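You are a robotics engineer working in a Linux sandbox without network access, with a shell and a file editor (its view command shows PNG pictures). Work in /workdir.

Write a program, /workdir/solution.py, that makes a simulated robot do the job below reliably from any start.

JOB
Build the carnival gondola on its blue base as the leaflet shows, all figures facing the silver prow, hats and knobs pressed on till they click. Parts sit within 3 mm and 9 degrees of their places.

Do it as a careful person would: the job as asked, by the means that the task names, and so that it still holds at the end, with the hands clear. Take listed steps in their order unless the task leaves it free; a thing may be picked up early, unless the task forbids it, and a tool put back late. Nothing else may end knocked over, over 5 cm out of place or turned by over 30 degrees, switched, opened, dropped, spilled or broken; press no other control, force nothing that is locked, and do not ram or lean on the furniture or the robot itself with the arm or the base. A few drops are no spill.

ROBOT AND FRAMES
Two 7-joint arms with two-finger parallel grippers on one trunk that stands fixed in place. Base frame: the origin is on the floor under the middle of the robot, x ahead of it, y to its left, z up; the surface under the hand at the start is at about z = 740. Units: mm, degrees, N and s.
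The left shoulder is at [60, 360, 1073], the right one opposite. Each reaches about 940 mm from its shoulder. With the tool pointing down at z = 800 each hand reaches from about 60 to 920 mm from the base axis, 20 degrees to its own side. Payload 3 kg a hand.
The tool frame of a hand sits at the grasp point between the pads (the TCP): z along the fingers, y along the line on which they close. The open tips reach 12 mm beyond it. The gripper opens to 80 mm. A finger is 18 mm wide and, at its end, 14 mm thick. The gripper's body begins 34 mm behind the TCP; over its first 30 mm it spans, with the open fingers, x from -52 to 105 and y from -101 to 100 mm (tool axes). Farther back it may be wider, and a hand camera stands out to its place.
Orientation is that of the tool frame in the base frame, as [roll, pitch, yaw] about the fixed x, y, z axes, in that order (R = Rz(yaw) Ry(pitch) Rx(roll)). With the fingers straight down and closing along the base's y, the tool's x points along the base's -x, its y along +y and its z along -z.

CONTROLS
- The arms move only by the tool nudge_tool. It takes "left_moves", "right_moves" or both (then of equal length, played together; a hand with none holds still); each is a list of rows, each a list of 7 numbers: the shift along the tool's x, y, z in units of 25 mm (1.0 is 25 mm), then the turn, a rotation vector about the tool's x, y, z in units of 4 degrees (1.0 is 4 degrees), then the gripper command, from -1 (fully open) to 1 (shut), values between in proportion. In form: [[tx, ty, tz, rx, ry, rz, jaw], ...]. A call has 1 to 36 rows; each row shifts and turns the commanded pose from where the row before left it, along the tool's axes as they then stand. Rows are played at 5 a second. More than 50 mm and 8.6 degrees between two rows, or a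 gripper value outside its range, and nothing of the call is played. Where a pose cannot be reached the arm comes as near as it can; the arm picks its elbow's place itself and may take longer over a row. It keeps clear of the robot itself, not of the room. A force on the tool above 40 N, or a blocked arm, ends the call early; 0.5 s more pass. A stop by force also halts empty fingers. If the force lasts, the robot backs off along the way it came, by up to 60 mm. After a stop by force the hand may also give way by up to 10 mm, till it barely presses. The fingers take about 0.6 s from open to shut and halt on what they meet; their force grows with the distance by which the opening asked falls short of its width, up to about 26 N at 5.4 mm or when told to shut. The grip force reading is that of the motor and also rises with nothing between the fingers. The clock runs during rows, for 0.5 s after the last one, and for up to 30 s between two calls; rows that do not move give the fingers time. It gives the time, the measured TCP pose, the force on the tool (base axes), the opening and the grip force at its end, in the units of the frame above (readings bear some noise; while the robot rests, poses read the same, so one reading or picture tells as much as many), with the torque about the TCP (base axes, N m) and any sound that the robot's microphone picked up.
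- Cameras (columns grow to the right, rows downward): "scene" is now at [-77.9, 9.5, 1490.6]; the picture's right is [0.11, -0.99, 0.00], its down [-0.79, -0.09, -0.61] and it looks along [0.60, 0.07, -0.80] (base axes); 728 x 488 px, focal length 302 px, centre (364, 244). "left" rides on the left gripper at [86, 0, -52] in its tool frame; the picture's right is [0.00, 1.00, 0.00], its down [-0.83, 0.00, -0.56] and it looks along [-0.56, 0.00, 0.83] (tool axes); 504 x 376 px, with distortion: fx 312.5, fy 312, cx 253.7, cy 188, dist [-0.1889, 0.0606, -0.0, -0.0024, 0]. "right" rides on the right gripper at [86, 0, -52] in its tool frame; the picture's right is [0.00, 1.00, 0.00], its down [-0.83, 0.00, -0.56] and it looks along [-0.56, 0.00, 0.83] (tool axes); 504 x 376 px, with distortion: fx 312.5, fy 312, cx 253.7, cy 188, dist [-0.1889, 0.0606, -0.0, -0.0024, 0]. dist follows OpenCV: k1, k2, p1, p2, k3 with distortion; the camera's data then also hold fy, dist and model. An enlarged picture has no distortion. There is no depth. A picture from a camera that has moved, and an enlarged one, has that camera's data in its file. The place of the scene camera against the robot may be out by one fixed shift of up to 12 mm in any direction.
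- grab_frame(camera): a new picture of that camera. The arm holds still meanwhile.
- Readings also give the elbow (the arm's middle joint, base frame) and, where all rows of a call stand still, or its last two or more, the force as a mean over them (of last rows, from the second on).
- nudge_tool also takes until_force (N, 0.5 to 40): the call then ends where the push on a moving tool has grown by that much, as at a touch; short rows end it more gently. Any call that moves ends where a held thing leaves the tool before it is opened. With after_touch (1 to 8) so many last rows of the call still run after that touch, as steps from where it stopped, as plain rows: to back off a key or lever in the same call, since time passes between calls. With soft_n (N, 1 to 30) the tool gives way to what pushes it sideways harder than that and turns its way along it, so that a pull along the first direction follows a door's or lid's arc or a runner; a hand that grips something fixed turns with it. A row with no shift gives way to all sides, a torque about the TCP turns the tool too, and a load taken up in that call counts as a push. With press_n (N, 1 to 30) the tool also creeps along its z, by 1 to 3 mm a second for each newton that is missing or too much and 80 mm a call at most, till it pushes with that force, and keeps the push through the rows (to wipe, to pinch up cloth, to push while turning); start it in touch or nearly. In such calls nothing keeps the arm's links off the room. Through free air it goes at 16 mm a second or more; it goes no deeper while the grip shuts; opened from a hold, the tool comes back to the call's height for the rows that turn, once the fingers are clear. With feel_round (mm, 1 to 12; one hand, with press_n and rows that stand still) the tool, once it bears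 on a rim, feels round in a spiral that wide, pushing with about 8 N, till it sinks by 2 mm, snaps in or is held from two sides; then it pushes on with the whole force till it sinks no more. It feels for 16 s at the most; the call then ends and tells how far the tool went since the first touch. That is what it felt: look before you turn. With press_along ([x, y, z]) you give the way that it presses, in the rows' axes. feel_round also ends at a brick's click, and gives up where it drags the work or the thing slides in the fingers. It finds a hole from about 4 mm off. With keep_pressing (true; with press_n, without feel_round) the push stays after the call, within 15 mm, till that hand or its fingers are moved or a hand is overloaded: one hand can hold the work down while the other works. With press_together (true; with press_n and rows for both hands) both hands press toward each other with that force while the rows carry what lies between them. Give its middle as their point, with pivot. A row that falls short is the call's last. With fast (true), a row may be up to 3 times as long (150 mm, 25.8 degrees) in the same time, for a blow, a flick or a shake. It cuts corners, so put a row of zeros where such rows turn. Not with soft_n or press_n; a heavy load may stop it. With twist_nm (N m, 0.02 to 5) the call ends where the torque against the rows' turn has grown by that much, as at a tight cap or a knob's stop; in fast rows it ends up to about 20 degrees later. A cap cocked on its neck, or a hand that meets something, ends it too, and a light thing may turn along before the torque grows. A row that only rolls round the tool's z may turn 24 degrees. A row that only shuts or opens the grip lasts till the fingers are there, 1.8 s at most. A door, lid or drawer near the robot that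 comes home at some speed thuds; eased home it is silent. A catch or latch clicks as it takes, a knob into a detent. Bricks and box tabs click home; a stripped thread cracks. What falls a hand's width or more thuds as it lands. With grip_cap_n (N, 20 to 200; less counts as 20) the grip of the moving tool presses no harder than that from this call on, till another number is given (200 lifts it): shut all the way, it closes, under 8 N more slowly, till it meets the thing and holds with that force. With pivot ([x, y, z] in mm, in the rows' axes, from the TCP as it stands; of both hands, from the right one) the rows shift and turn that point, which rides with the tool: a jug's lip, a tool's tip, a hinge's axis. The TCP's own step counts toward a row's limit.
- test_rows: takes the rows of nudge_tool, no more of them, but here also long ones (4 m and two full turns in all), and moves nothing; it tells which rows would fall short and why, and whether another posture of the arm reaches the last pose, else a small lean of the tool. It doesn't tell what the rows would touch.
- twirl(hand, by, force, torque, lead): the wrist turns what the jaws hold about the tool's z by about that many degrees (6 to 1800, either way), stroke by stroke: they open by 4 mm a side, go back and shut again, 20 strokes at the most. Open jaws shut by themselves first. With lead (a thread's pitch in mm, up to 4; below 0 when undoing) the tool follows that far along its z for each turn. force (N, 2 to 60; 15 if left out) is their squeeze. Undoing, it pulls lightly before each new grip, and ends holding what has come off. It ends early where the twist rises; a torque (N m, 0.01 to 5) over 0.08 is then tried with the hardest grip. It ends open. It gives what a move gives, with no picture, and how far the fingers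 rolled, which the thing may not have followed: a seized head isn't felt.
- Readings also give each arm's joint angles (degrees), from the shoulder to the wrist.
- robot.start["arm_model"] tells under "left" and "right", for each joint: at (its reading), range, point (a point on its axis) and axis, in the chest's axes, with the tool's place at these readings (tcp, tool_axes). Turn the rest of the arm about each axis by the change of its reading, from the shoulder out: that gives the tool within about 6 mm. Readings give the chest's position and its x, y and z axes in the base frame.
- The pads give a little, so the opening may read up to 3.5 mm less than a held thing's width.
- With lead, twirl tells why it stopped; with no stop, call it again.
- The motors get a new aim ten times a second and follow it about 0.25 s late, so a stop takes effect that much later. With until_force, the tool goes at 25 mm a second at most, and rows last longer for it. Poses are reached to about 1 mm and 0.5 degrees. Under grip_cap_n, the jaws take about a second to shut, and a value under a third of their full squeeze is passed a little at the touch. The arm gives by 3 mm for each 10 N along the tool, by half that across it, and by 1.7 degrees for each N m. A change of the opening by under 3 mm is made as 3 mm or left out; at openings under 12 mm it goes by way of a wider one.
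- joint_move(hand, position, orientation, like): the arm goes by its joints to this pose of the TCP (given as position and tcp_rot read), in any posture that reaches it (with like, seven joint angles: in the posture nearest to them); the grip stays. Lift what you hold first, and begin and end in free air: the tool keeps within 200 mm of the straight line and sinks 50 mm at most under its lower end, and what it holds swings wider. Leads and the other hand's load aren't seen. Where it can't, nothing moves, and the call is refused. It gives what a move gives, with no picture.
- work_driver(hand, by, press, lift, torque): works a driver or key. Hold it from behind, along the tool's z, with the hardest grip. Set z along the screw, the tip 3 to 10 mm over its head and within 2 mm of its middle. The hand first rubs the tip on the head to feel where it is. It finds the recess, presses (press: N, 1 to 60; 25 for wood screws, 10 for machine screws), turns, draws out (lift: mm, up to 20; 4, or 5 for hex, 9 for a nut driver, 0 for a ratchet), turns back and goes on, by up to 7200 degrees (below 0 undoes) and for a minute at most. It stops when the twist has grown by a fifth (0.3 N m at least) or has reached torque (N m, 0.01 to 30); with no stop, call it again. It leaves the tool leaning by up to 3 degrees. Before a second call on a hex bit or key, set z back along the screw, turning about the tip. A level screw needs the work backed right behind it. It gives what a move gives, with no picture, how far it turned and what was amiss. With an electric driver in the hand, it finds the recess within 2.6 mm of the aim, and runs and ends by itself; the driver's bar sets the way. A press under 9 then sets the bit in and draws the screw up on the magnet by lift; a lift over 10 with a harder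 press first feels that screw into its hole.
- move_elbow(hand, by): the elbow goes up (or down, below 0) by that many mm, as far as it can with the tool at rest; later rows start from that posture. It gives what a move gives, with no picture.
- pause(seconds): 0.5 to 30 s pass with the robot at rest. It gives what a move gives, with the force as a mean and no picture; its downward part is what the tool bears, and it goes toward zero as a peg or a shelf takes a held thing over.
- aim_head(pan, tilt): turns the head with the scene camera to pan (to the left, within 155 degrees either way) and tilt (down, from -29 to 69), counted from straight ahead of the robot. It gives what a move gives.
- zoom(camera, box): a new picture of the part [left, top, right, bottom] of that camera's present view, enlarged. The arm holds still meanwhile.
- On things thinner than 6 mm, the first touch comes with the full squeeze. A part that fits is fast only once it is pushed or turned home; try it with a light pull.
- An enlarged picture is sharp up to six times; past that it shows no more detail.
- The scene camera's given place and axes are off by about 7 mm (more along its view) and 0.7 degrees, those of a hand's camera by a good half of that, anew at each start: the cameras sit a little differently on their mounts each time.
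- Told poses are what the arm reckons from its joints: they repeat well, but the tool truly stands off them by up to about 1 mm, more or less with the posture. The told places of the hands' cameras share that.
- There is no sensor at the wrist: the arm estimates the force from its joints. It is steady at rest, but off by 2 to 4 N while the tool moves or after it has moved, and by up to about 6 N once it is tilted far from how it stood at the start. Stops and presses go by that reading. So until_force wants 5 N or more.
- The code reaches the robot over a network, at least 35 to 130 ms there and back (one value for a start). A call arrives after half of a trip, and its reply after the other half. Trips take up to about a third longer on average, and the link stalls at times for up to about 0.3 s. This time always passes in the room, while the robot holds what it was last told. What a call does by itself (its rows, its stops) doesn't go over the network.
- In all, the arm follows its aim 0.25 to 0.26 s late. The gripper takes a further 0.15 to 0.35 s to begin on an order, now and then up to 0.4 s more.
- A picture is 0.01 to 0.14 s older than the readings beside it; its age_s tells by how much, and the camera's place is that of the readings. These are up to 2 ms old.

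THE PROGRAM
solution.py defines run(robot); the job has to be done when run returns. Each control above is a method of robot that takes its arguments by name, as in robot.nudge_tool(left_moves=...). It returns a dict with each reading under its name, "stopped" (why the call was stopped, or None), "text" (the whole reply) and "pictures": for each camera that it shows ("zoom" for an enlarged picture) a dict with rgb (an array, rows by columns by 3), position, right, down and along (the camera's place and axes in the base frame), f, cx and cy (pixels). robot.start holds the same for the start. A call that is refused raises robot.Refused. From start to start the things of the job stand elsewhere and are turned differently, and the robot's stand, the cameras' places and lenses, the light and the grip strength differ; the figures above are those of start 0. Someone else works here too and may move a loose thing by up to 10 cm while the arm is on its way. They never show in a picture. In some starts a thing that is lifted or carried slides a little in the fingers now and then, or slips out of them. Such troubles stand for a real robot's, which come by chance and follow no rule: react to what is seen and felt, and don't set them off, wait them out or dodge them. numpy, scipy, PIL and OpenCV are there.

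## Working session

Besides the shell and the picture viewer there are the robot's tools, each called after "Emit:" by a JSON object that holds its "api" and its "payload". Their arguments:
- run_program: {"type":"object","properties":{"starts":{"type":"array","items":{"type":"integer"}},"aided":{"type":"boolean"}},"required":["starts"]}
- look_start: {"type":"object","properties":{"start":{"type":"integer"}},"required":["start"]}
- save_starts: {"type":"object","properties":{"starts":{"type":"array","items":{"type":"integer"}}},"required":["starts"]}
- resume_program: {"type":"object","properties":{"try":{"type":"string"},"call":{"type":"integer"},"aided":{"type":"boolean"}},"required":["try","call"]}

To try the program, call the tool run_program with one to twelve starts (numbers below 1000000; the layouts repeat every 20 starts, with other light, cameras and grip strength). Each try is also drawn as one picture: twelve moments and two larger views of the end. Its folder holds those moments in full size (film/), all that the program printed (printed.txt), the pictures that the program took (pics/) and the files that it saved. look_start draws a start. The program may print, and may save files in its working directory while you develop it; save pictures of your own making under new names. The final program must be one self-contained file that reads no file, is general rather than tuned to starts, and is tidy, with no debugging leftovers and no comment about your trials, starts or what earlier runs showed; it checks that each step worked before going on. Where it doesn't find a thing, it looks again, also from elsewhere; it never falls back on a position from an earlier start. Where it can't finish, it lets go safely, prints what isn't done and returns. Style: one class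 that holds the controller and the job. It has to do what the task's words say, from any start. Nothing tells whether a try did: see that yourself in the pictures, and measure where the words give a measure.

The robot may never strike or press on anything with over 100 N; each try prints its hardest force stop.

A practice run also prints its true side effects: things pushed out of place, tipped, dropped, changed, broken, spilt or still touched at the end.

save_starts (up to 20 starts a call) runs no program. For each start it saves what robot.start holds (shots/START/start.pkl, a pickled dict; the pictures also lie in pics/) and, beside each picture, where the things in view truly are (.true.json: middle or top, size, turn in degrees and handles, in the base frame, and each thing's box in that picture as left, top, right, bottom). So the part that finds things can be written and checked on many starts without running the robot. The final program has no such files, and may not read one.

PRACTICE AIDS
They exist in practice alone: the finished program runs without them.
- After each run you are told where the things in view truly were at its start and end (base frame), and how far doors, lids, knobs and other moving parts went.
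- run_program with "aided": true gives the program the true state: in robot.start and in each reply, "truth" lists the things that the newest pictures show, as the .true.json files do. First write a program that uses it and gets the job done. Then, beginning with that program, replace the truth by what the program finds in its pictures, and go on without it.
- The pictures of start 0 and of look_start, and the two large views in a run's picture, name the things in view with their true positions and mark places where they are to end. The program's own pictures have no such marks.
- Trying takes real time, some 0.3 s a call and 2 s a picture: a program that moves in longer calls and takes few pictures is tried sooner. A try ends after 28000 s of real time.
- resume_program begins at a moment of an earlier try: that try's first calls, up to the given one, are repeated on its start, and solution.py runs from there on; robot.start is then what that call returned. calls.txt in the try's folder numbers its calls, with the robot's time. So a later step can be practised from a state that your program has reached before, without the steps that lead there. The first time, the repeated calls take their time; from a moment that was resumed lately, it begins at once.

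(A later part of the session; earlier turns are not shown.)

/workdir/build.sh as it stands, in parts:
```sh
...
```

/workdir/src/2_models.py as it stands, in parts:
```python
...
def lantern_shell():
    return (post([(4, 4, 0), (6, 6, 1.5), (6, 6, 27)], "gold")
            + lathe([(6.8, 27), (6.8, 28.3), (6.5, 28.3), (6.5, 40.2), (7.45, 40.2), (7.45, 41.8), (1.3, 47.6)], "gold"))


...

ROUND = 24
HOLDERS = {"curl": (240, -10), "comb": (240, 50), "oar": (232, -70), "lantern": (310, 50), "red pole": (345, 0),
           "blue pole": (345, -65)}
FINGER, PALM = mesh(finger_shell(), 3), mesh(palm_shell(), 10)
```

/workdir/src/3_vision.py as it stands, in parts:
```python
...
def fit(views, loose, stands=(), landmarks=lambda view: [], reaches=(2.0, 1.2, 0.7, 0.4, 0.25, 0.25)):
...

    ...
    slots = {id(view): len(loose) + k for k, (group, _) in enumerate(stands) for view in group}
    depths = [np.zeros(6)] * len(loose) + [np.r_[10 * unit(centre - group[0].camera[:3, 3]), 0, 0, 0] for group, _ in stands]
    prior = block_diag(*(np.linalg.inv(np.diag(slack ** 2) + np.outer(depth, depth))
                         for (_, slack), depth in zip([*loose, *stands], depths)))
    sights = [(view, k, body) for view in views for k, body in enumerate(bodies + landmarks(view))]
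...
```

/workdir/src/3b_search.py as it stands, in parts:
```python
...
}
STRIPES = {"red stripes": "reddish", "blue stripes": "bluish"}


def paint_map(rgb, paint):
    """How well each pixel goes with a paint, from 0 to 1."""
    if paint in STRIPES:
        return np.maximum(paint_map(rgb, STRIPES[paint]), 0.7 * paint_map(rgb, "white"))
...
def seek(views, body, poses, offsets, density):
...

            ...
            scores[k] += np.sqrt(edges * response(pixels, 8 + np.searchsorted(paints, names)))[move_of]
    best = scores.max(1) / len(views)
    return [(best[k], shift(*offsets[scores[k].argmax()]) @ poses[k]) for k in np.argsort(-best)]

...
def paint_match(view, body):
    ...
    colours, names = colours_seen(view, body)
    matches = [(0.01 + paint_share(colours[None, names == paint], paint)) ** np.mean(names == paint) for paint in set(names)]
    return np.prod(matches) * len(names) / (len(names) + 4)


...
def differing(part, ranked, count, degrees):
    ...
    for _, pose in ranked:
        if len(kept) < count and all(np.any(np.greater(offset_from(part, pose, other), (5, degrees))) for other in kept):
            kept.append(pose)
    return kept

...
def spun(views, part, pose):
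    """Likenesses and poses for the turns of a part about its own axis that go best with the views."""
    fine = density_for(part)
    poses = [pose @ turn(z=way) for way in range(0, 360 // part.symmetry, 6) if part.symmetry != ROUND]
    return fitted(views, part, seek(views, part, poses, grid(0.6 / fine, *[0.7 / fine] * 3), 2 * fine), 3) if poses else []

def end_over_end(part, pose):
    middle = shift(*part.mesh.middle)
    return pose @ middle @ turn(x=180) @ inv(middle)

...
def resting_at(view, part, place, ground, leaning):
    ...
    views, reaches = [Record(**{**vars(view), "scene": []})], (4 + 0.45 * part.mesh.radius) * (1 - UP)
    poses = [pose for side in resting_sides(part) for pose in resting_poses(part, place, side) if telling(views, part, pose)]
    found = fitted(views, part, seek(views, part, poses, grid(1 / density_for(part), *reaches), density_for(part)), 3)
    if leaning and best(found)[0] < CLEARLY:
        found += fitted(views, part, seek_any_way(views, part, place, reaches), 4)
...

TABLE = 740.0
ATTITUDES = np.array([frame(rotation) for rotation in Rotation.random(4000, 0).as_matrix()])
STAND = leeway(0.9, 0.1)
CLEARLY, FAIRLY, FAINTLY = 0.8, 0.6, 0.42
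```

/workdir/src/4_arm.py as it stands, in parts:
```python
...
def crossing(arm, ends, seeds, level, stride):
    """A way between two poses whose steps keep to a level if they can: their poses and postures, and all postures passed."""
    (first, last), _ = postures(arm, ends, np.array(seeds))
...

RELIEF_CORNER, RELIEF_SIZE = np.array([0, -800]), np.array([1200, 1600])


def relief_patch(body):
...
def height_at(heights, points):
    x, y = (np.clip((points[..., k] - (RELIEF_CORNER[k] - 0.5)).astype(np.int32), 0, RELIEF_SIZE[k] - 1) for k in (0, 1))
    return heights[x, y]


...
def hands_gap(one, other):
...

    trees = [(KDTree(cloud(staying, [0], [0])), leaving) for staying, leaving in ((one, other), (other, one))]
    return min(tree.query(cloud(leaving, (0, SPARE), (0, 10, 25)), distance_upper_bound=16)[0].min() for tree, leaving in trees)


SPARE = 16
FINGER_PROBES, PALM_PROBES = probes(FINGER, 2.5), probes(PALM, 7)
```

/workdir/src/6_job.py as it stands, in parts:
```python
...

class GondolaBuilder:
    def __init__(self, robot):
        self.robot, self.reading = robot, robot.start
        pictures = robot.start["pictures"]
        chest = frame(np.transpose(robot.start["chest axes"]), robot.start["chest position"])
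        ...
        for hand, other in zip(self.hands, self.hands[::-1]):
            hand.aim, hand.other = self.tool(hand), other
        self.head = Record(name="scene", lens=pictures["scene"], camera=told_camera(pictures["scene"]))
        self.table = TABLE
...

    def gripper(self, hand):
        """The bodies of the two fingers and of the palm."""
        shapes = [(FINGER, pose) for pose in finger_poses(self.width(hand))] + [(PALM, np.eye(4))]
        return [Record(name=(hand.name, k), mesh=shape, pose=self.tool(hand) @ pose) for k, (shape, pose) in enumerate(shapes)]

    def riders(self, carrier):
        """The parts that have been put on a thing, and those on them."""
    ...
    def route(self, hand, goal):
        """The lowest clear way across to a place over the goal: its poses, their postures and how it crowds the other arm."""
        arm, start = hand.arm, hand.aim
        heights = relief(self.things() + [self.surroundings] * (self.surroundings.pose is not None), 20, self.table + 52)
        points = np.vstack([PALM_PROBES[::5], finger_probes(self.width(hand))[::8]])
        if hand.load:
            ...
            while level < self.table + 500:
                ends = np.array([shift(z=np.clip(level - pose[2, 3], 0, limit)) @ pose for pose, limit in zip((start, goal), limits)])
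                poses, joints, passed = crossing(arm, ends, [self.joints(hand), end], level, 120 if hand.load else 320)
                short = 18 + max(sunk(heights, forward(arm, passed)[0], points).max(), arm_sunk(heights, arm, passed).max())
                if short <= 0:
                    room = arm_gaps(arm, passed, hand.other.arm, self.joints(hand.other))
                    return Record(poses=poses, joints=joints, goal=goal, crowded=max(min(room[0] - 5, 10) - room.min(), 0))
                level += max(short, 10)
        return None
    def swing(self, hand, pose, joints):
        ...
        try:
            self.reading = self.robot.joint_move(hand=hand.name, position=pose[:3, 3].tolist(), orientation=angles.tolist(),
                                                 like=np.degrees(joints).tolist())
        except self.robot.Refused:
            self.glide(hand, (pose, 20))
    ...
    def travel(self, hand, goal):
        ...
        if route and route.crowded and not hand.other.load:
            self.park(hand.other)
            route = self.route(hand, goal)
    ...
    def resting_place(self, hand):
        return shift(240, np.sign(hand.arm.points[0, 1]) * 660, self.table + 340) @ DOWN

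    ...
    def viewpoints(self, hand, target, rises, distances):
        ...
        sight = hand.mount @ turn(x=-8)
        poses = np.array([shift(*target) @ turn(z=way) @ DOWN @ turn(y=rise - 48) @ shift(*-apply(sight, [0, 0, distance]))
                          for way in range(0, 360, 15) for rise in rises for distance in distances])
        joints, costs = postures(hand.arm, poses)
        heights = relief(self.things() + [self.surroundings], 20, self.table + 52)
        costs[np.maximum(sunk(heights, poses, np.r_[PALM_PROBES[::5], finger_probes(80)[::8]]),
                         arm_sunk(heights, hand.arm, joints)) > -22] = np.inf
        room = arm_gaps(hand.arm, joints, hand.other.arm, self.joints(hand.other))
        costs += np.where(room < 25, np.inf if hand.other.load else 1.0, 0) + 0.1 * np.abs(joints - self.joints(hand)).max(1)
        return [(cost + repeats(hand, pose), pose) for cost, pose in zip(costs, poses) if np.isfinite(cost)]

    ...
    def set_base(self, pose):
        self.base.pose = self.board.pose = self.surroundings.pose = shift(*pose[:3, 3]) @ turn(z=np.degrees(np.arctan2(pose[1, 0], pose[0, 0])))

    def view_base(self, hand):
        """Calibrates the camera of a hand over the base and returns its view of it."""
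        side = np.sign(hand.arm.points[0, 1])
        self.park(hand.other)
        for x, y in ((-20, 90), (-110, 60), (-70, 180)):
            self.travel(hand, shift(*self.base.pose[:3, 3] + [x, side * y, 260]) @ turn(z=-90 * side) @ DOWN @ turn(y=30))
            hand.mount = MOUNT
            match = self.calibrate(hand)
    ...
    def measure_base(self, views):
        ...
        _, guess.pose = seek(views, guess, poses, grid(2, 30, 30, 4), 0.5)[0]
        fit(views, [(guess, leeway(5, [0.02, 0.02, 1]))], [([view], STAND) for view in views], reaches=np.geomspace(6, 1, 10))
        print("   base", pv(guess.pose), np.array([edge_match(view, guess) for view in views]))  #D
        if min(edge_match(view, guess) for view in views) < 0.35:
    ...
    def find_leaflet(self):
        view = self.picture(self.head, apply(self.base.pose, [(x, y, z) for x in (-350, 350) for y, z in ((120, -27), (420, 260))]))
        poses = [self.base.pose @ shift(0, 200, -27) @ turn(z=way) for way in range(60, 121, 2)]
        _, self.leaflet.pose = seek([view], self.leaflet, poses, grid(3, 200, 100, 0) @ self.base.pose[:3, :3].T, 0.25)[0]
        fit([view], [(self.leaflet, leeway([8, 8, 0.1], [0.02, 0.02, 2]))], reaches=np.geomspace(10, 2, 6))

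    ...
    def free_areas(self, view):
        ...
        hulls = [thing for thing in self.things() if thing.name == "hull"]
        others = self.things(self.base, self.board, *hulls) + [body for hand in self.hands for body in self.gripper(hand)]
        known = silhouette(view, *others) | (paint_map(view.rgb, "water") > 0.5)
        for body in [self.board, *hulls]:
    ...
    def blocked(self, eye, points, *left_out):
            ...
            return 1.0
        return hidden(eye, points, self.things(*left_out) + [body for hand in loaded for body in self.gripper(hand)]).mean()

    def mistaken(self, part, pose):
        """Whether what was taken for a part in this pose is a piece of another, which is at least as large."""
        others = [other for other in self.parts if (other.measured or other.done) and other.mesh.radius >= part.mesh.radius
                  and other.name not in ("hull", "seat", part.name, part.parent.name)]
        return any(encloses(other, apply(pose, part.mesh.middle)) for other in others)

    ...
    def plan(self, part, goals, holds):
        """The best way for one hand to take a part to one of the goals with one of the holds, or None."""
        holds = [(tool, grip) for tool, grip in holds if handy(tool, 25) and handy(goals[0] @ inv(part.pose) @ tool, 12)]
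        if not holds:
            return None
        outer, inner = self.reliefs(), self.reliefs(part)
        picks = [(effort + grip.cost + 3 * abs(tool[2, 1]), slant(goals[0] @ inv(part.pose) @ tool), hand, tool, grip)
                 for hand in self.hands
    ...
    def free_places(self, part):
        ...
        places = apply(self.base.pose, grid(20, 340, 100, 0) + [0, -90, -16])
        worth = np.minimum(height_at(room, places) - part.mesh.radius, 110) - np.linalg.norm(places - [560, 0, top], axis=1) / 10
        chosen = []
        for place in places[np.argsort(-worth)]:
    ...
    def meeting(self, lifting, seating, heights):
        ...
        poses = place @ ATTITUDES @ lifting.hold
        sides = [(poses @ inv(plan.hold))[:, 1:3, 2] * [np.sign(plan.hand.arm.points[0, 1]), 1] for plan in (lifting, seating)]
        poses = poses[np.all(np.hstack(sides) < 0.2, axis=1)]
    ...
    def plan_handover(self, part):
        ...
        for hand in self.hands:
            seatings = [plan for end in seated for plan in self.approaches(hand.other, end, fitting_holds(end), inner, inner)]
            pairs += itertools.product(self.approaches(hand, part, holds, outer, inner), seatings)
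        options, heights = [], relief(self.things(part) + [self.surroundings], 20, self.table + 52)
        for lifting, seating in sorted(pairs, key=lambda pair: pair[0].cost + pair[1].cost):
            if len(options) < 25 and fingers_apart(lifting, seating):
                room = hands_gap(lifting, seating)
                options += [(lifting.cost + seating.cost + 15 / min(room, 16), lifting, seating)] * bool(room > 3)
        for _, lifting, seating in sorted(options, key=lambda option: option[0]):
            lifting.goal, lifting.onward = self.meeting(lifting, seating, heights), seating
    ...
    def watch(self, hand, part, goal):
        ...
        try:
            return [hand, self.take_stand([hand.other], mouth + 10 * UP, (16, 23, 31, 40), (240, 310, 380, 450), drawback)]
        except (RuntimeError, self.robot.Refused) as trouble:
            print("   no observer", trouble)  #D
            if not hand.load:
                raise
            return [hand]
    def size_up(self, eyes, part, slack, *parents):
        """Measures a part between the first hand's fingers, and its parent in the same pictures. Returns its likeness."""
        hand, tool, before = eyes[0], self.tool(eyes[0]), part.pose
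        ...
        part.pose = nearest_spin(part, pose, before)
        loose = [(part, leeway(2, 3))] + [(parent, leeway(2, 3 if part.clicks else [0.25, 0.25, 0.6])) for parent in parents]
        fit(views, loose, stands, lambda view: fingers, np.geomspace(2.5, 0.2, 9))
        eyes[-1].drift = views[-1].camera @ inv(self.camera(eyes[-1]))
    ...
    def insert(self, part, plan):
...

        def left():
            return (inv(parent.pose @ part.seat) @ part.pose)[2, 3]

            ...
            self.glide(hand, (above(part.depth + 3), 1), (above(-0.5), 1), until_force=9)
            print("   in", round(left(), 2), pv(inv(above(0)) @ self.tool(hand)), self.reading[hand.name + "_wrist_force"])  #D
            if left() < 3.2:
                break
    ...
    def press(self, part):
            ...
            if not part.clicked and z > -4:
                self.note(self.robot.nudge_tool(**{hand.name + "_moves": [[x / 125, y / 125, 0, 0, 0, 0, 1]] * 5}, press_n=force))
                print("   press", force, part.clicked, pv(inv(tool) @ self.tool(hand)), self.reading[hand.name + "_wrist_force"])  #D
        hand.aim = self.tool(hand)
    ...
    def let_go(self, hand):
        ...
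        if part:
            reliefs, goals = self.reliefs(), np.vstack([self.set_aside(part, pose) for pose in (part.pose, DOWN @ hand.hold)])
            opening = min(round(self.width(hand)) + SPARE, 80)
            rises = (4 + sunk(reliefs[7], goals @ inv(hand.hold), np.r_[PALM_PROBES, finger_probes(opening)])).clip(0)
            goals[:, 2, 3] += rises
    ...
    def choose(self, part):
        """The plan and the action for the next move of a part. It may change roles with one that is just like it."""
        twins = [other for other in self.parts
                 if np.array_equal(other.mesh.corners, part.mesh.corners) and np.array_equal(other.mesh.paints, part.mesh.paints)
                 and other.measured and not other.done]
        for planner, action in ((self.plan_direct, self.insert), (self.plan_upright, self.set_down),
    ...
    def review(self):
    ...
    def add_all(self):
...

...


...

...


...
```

```bash
cd /workdir && cp -r src /tmp/src_before && cat > /tmp/tidy.py <<'EOF'
exec(open('dev/ed.py').read())
with F('src/2_models.py') as f:
    f.rep('''    return (post([(4, 4, 0), (6, 6, 1.5), (6, 6, 27)], "gold")
            + lathe([(6.8, 27), (6.8, 28.3), (6.5, 28.3), (6.5, 40.2), (7.45, 40.2), (7.45, 41.8), (1.3, 47.6)], "gold"))
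''','''    lamp = [(6.8, 27), (6.8, 28.3), (6.5, 28.3), (6.5, 40.2), (7.45, 40.2), (7.45, 41.8), (1.3, 47.6)]
    return post([(4, 4, 0), (6, 6, 1.5), (6, 6, 27)], "gold") + lathe(lamp, "gold")
''')
    f.rep('''ROUND = 24
HOLDERS = {"curl": (240, -10), "comb": (240, 50), "oar": (232, -70), "lantern": (310, 50), "red pole": (345, 0),
           "blue pole": (345, -65)}
''','')
    f.rep('''- parts

''','''- parts

ROUND = 24  # the symmetry that stands for a round part
HOLDERS = {"curl": (240, -10), "comb": (240, 50), "oar": (232, -70), "lantern": (310, 50), "red pole": (345, 0),
           "blue pole": (345, -65)}  # where the board has its holders, in the frame of the base

''')
    f.rep('''FINGER, PALM = mesh(finger_shell(), 3), mesh(palm_shell(), 10)
''','''FINGER, PALM = mesh(finger_shell(), 3), mesh(palm_shell(), 10)
BASE_ON_BOARD = mesh(base_shell() + board_shell(), 20)
''')
with F('src/3_vision.py') as f:
    f.rep('''    depths = [np.zeros(6)] * len(loose) + [np.r_[10 * unit(centre - group[0].camera[:3, 3]), 0, 0, 0] for group, _ in stands]
''','''    depths = [np.zeros(6)] * len(loose)
    depths += [np.r_[10 * unit(centre - group[0].camera[:3, 3]), 0, 0, 0] for group, _ in stands]
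''')
with F('src/3b_search.py') as f:
    f.rep('''    matches = [(0.01 + paint_share(colours[None, names == paint], paint)) ** np.mean(names == paint) for paint in set(names)]
''','''    matches = [(0.01 + paint_share(colours[None, names == paint], paint)) ** np.mean(names == paint)
               for paint in set(names)]
''')
    f.rep('''        if len(kept) < count and all(np.any(np.greater(offset_from(part, pose, other), (5, degrees))) for other in kept):
            kept.append(pose)
''','''        if len(kept) == count:
            break
        if all(np.any(np.greater(offset_from(part, pose, other), (5, degrees))) for other in kept):
            kept.append(pose)
''')
    f.cut('''    fine = density_for(part)
    poses = [pose @ turn(z=way)''','\n\ndef end_over_end','''    if part.symmetry == ROUND:
        return []
    fine, poses = density_for(part), [pose @ turn(z=way) for way in range(0, 360 // part.symmetry, 6)]
    return fitted(views, part, seek(views, part, poses, grid(0.6 / fine, *[0.7 / fine] * 3), 2 * fine), 3)
''')
    f.rep('''    poses = [pose for side in resting_sides(part) for pose in resting_poses(part, place, side) if telling(views, part, pose)]
''','''    poses = [pose for side in resting_sides(part) for pose in resting_poses(part, place, side)
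             if telling(views, part, pose)]
''')
    f.rep('''    best = scores.max(1) / len(views)
    return [(best[k], shift(*offsets[scores[k].argmax()]) @ poses[k]) for k in np.argsort(-best)]''','''    tops = scores.max(1) / len(views)
    return [(tops[k], shift(*offsets[scores[k].argmax()]) @ poses[k]) for k in np.argsort(-tops)]''')
    f.cut('\n\nTABLE = 740.0',None,'\n\n')
    f.rep('''STRIPES = {"red stripes": "reddish", "blue stripes": "bluish"}
''','''STRIPES = {"red stripes": "reddish", "blue stripes": "bluish"}
TABLE = 740.0  # about the height of the table
ATTITUDES = np.array([frame(rotation) for rotation in Rotation.random(4000, 0).as_matrix()])
STAND = leeway(0.9, 0.1)  # how far a hand's camera may stand off its told place
CLEARLY, FAIRLY, FAINTLY = 0.8, 0.6, 0.42  # grades of likeness
''')
with F('src/4_arm.py') as f:
    f.rep('''    """A way between two poses whose steps keep to a level if they can: their poses and postures, and all postures passed."""''',
          '''    """Steps between two poses that keep to a level if they can: their poses and postures, and all postures passed."""''')
    f.rep('''    x, y = (np.clip((points[..., k] - (RELIEF_CORNER[k] - 0.5)).astype(np.int32), 0, RELIEF_SIZE[k] - 1) for k in (0, 1))
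''','''    x, y = (np.clip((points[..., k] - (RELIEF_CORNER[k] - 0.5)).astype(np.int32), 0, RELIEF_SIZE[k] - 1)
            for k in (0, 1))
''')
    f.rep('''    trees = [(KDTree(cloud(staying, [0], [0])), leaving) for staying, leaving in ((one, other), (other, one))]
    return min(tree.query(cloud(leaving, (0, SPARE), (0, 10, 25)), distance_upper_bound=16)[0].min() for tree, leaving in trees)
''','''    def room(staying, leaving):
        tree = KDTree(cloud(staying, [0], [0]))
        return tree.query(cloud(leaving, (0, SPARE), (0, 10, 25)), distance_upper_bound=16)[0].min()

    return min(room(one, other), room(other, one))
''')
    f.rep('''SPARE = 16
''','')
    f.rep('''RELIEF_CORNER, RELIEF_SIZE = np.array([0, -800]), np.array([1200, 1600])
''','''RELIEF_CORNER, RELIEF_SIZE = np.array([0, -800]), np.array([1200, 1600])
SPARE = 16  # by how much the fingers open beyond a part's width where there is room
''')
with F('src/6_job.py') as f:
    f.rep('''- job

''','''- job

# Ways to open the fingers round a part: the cost, the spare width, and the room left round fingers and palm.
OPENINGS = (0, 20, 7, 12), (0.3, 13, 4, 12), (0.8, 26, 2, 7), (1, 8, 2, 4), (2.5, 4, 1, 4)
APART = 150  # how far from a part the hands begin and end when they pass it on

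''')
    f.cut('# Ways to open the fingers round a part: the cost, the spare width, and the room left round fingers and palm.\nOPENINGS = (0, 20, 7, 12), (0.3, 13, 4, 12), (0.8, 26, 2, 7), (1, 8, 2, 4), (2.5, 4, 1, 4)\nAPART = 150\n','def run(robot)','')
    f.rep('''class GondolaBuilder:
''','''class GondolaBuilder:
    """Drives the arms and cameras, keeps track of the parts, and builds the gondola."""

''')
    f.rep('''            hand.aim, hand.other = self.tool(hand), other
''','''            hand.aim, hand.other, hand.side = self.tool(hand), other, np.sign(hand.arm.points[0, 1])
''')
    f.rep('''        return [Record(name=(hand.name, k), mesh=shape, pose=self.tool(hand) @ pose) for k, (shape, pose) in enumerate(shapes)]
''','''        return [Record(name=(hand.name, k), mesh=shape, pose=self.tool(hand) @ pose)
                for k, (shape, pose) in enumerate(shapes)]
''')
    f.rep('''        """The lowest clear way across to a place over the goal: its poses, their postures and how it crowds the other arm."""
        arm, start = hand.arm, hand.aim
        heights = relief(self.things() + [self.surroundings] * (self.surroundings.pose is not None), 20, self.table + 52)
''','''        """The lowest clear way to a place over the goal: its poses, their postures and how it crowds the other arm."""
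        arm, start, heights = hand.arm, hand.aim, self.obstacles()
''')
    f.rep('''    # moves
''','''    def obstacles(self, *left_out):
        """The relief that the arms keep above on their ways."""
        known = [] if self.surroundings.pose is None else [self.surroundings]
        return relief(self.things(*left_out) + known, 20, self.table + 52)

    # moves
''')
    f.rep('''                ends = np.array([shift(z=np.clip(level - pose[2, 3], 0, limit)) @ pose for pose, limit in zip((start, goal), limits)])
''','''                ends = np.array([shift(z=np.clip(level - pose[2, 3], 0, limit)) @ pose
                                 for pose, limit in zip((start, goal), limits)])
''')
    f.rep('''                short = 18 + max(sunk(heights, forward(arm, passed)[0], points).max(), arm_sunk(heights, arm, passed).max())
''','''                short = 18 + np.max([sunk(heights, forward(arm, passed)[0], points), arm_sunk(heights, arm, passed)])
''')
    f.rep('''                    return Record(poses=poses, joints=joints, goal=goal, crowded=max(min(room[0] - 5, 10) - room.min(), 0))
''','''                    crowded = max(min(room[0] - 5, 10) - room.min(), 0)
                    return Record(poses=poses, joints=joints, goal=goal, crowded=crowded)
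''')
    f.rep('''            self.reading = self.robot.joint_move(hand=hand.name, position=pose[:3, 3].tolist(), orientation=angles.tolist(),
                                                 like=np.degrees(joints).tolist())
''','''            self.reading = self.robot.joint_move(hand=hand.name, position=pose[:3, 3].tolist(),
                                                 orientation=angles.tolist(), like=np.degrees(joints).tolist())
''')
    f.rep('shift(240, np.sign(hand.arm.points[0, 1]) * 660,','shift(240, 660 * hand.side,')
    f.rep('''        poses = np.array([shift(*target) @ turn(z=way) @ DOWN @ turn(y=rise - 48) @ shift(*-apply(sight, [0, 0, distance]))
                          for way in range(0, 360, 15) for rise in rises for distance in distances])
        joints, costs = postures(hand.arm, poses)
        heights = relief(self.things() + [self.surroundings], 20, self.table + 52)
''','''        backs = [shift(*-apply(sight, [0, 0, distance])) for distance in distances]
        poses = np.array([shift(*target) @ turn(z=way) @ DOWN @ turn(y=rise - 48) @ back
                          for way in range(0, 360, 15) for rise in rises for back in backs])
        joints, costs = postures(hand.arm, poses)
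        heights = self.obstacles()
''')
    f.rep('''        costs += np.where(room < 25, np.inf if hand.other.load else 1.0, 0) + 0.1 * np.abs(joints - self.joints(hand)).max(1)
''','''        costs[room < 25] += np.inf if hand.other.load else 1.0
        costs += 0.1 * np.abs(joints - self.joints(hand)).max(1)
''')
    f.rep('''        self.base.pose = self.board.pose = self.surroundings.pose = shift(*pose[:3, 3]) @ turn(z=np.degrees(np.arctan2(pose[1, 0], pose[0, 0])))
''','''        level = shift(*pose[:3, 3]) @ turn(z=np.degrees(np.arctan2(pose[1, 0], pose[0, 0])))
        self.base.pose = self.board.pose = self.surroundings.pose = level
''')
    f.rep('''        side = np.sign(hand.arm.points[0, 1])
        self.park(hand.other)''','''        self.park(hand.other)''')
    f.rep('''            self.travel(hand, shift(*self.base.pose[:3, 3] + [x, side * y, 260]) @ turn(z=-90 * side) @ DOWN @ turn(y=30))
''','''            place = self.base.pose[:3, 3] + [x, hand.side * y, 260]
            self.travel(hand, shift(*place) @ turn(z=-90 * hand.side) @ DOWN @ turn(y=30))
''')
    f.rep('''        fit(views, [(guess, leeway(5, [0.02, 0.02, 1]))], [([view], STAND) for view in views], reaches=np.geomspace(6, 1, 10))
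''','''        stands = [([view], STAND) for view in views]
        fit(views, [(guess, leeway(5, [0.02, 0.02, 1]))], stands, reaches=np.geomspace(6, 1, 10))
''')
    f.rep('''        view = self.picture(self.head, apply(self.base.pose, [(x, y, z) for x in (-350, 350) for y, z in ((120, -27), (420, 260))]))
''','''        corners = [(x, y, z) for x in (-350, 350) for y, z in ((120, -27), (420, 260))]
        view = self.picture(self.head, apply(self.base.pose, corners))
''')
    f.rep('''        _, self.leaflet.pose = seek([view], self.leaflet, poses, grid(3, 200, 100, 0) @ self.base.pose[:3, :3].T, 0.25)[0]
''','''        offsets = grid(3, 200, 100, 0) @ self.base.pose[:3, :3].T
        _, self.leaflet.pose = seek([view], self.leaflet, poses, offsets, 0.25)[0]
''')
    f.rep('''        others = self.things(self.base, self.board, *hulls) + [body for hand in self.hands for body in self.gripper(hand)]
''','''        others = self.things(self.base, self.board, *hulls) + self.gripper(*self.hands)
''')
    f.rep('''        return hidden(eye, points, self.things(*left_out) + [body for hand in loaded for body in self.gripper(hand)]).mean()
''','''        return hidden(eye, points, self.things(*left_out) + self.gripper(*loaded)).mean()
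''')
    f.cut('    def gripper(self, hand):','    def riders','''    def gripper(self, *hands):
        """The bodies of the two fingers and of the palm of each hand."""
        bodies = []
        for hand in hands:
            shapes = [(FINGER, pose) for pose in finger_poses(self.width(hand))] + [(PALM, np.eye(4))]
            bodies += [Record(name=(hand.name, k), mesh=shape, pose=self.tool(hand) @ pose)
                       for k, (shape, pose) in enumerate(shapes)]
        return bodies

''')
    f.rep('''        others = [other for other in self.parts if (other.measured or other.done) and other.mesh.radius >= part.mesh.radius
                  and other.name not in ("hull", "seat", part.name, part.parent.name)]
''','''        others = [other for other in self.parts if other.name not in ("hull", "seat", part.name, part.parent.name)
                  and (other.measured or other.done) and other.mesh.radius >= part.mesh.radius]
''')
    f.rep('''        holds = [(tool, grip) for tool, grip in holds if handy(tool, 25) and handy(goals[0] @ inv(part.pose) @ tool, 12)]
''','''        carry = goals[0] @ inv(part.pose)
        holds = [(tool, grip) for tool, grip in holds if handy(tool, 25) and handy(carry @ tool, 12)]
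''')
    f.rep('slant(goals[0] @ inv(part.pose) @ tool), hand','slant(carry @ tool), hand')
    f.rep('''        worth = np.minimum(height_at(room, places) - part.mesh.radius, 110) - np.linalg.norm(places - [560, 0, top], axis=1) / 10
''','''        remoteness = np.linalg.norm(places - [560, 0, top], axis=1)
        worth = np.minimum(height_at(room, places) - part.mesh.radius, 110) - remoteness / 10
''')
    f.rep('[np.sign(plan.hand.arm.points[0, 1]), 1]','[plan.hand.side, 1]')
    f.rep('''            seatings = [plan for end in seated for plan in self.approaches(hand.other, end, fitting_holds(end), inner, inner)]
''','''            seatings = [plan for end in seated
                        for plan in self.approaches(hand.other, end, fitting_holds(end), inner, inner)]
''')
    f.rep('''        options, heights = [], relief(self.things(part) + [self.surroundings], 20, self.table + 52)
''','''        options, heights = [], self.obstacles(part)
''')
    f.rep('''                options += [(lifting.cost + seating.cost + 15 / min(room, 16), lifting, seating)] * bool(room > 3)
''','''                if room > 3:
                    options.append((lifting.cost + seating.cost + 15 / min(room, 16), lifting, seating))
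''')
    f.cut('''        try:
            return [hand, self.take_stand([hand.other]''','''            if not hand.load:
                raise''','''        rises, distances = (16, 23, 31, 40), (240, 310, 380, 450)
        try:
            return [hand, self.take_stand([hand.other], mouth + 10 * UP, rises, distances, drawback)]
        except (RuntimeError, self.robot.Refused):
            print("   no observer", repr(__import__("sys").exc_info()[1]))  #D
''')
    f.rep('''        """Measures a part between the first hand's fingers, and its parent in the same pictures. Returns its likeness."""''',
          '''        """Measures a part at the first hand's fingers, and its parent in the same pictures. Returns its likeness."""''')
    f.rep('''        loose = [(part, leeway(2, 3))] + [(parent, leeway(2, 3 if part.clicks else [0.25, 0.25, 0.6])) for parent in parents]
''','''        sway = leeway(2, 3 if part.clicks else [0.25, 0.25, 0.6])
        loose = [(part, leeway(2, 3))] + [(parent, sway) for parent in parents]
''')
    f.rep('''        def left():
''','''        def still_to_go():
''')
    f.rep('round(left(), 2)','round(still_to_go(), 2)')
    f.rep('if left() < 3.2','if still_to_go() < 3.2')
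    f.rep('''                self.note(self.robot.nudge_tool(**{hand.name + "_moves": [[x / 125, y / 125, 0, 0, 0, 0, 1]] * 5}, press_n=force))
''','''                rows = [[x / 125, y / 125, 0, 0, 0, 0, 1]] * 5
                self.note(self.robot.nudge_tool(**{hand.name + "_moves": rows}, press_n=force))
''')
    f.rep('''            reliefs, goals = self.reliefs(), np.vstack([self.set_aside(part, pose) for pose in (part.pose, DOWN @ hand.hold)])
            opening = min(round(self.width(hand)) + SPARE, 80)
''','''            goals = np.vstack([self.set_aside(part, pose) for pose in (part.pose, DOWN @ hand.hold)])
            reliefs, opening = self.reliefs(), min(round(self.width(hand)) + SPARE, 80)
''')
    f.rep('''        twins = [other for other in self.parts
                 if np.array_equal(other.mesh.corners, part.mesh.corners) and np.array_equal(other.mesh.paints, part.mesh.paints)
                 and other.measured and not other.done]
''','''        twins = [other for other in self.parts if other.measured and not other.done and alike(other.mesh, part.mesh)]
''')
    f.rep('''def repeats(hand, tool):''','''def alike(one, other):
    return np.array_equal(one.corners, other.corners) and np.array_equal(one.paints, other.paints)


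def repeats(hand, tool):''')
    f.rep('''                scores = [fitted([view], part, seek([view], part, [part.pose], grid(1, 4, 4, 1), density_for(part)), 1)[0][0]
                          for view in views]
''','''                rankings = [seek([view], part, [part.pose], grid(1, 4, 4, 1), density_for(part)) for view in views]
                scores = [best(fitted([view], part, ranked, 1))[0] for view, ranked in zip(views, rankings)]
''')
    f.rep('''            due = [part for part in self.parts if part.parent.done and not part.done and part.searches < 3 and tries[part.name]]
''','''            due = [part for part in self.parts
                   if part.parent.done and not part.done and part.searches < 3 and tries[part.name]]
''')
    f.rep('''    """Poses of the tool, each with its grip, that take a part from above however it lies; if need be, over a flat brim."""''',
          '''    """Poses of the tool, each with its grip, that take a part from above however it lies; if need be, over a brim."""''')
    f.rep('''    return pinches(part, cloud, weight, leans) or pinches(part, cloud[cloud[:, 2] > cloud[:, 2].min() + 2], weight, leans)
''','''    over_brim = cloud[cloud[:, 2] > cloud[:, 2].min() + 2]
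    return pinches(part, cloud, weight, leans) or pinches(part, over_brim, weight, leans)
''')
EOF
python /tmp/tidy.py && ./build.sh && awk 'length>120 {print NR": "$0}' solution.py; python -c "
exec(open('solution.py').read()); print('ok')"; tail -30 src/3b_search.py | cat -A | tail -8; grep -n "^$" solution.py | awk -F: 'p==$1-1{c++} p!=$1-1{c=0} {p=$1} c>=2{print "3 blanks at",$1}'; grep -n "^# ---" -B2 solution.py | cut -c1-80
```

```text
2209 solution.py
ok
    slabs = [cv2.minAreaRect(on_level(view, pixels[:, 0], TABLE + 27)[:, :2].astype(np.float32))$
             for pixels in cv2.findContours(mask, cv2.RETR_EXTERNAL, cv2.CHAIN_APPROX_SIMPLE)[0]]$
    slabs = [(abs(max(size) - 350) + abs(min(size) - 130), *centre, way + 90 * (size[0] < size[1]))$
             for centre, size, way in slabs]$
    misfit, x, y, way = min(slabs, default=(np.inf, 0, 0, 0))$
    return shift(x, y, TABLE + 27) @ turn(z=way) if misfit < 70 else None$
$
$
16-from scipy.spatial.transform import Rotation
17-
18:# ---------------------------------------------------------------------------
--
83-
84-
85:# ---------------------------------------------------------------------------
--
195-
196-
197:# --------------------------------------------------------------------------
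--
416-
417-
418:# --------------------------------------------------------------------------
--
618-
619-
620:# --------------------------------------------------------------------------
--
985-
986-
987:# --------------------------------------------------------------------------
--
1109-
1110-
1111:# -------------------------------------------------------------------------
--
1210-
1211-
1212:# -------------------------------------------------------------------------
```

```bash
cd /workdir && cat > dev/unused.py <<'EOF'
import ast,collections,re,builtins
s=open('/workdir/solution.py').read(); t=ast.parse(s)
names=collections.Counter(); attrs=collections.Counter(); stores=collections.Counter()
for n in ast.walk(t):
    if isinstance(n,ast.Name) and isinstance(n.ctx,ast.Load): names[n.id]+=1
    if isinstance(n,ast.Attribute):
        (attrs if isinstance(n.ctx,ast.Load) else stores)[n.attr]+=1
for n in ast.walk(t):
    if isinstance(n,ast.FunctionDef):
        if not names[n.name] and not attrs[n.name] and n.name not in('run','__init__'): print('unused def',n.name)
        loads={x.id for x in ast.walk(n) if isinstance(x,ast.Name) and isinstance(x.ctx,ast.Load)}
        st={x.id for x in ast.walk(n) if isinstance(x,ast.Name) and isinstance(x.ctx,ast.Store)}|{a.arg for a in n.args.args}
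        u=st-loads-{'_','self'}
        if u: print('unused in',n.name,u)
    if isinstance(n,ast.Call) and getattr(n.func,'id','')=='Record':
        for k in n.keywords:
            if k.arg and not attrs[k.arg]: print('unused field',k.arg)
print('stored only',[a for a in stores if not attrs[a]])
defined={x.id for x in ast.walk(t) if isinstance(x,ast.Name) and isinstance(x.ctx,ast.Store)}|{x.name for x in ast.walk(t) if isinstance(x,(ast.FunctionDef,ast.ClassDef))}|{x.arg for x in ast.walk(t) if isinstance(x,ast.arg)}|{(x.asname or x.name) for x in ast.walk(t) if isinstance(x,ast.alias)}|{x.name for x in ast.walk(t) if isinstance(x,ast.ExceptHandler)}
print('undefined',[n for n in names if n not in defined and not hasattr(builtins,n)])
for n in t.body:
    if isinstance(n,ast.Assign):
        for x in ast.walk(n.targets[0]):
            if isinstance(x,ast.Name) and not names[x.id]: print('unused const',x.id)
    if isinstance(n,(ast.Import,ast.ImportFrom)):
        for a in n.names:
            if not names[a.asname or a.name]: print('unused import',a.name)
print([ (i+1,l) for i,l in enumerate(s.split('\n')) if re.search(r'print\(|open\(|truth|start \d|run \d',l)])
EOF
python dev/unused.py
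```

```text
stored only ['patch_pose']
undefined []
[(2088, '            print("Trouble:", trouble)'), (2122, '        print("Not in place: " + ", ".join(missing) if missing else "The gondola is built.")')]
```

```bash
cd /workdir && rm -rf /tmp/snap; df -h /workdir | tail -1; du -sh runs
```

```text
/dev/vda        252G  7.8G   74G  10% /
6.0G	runs
```

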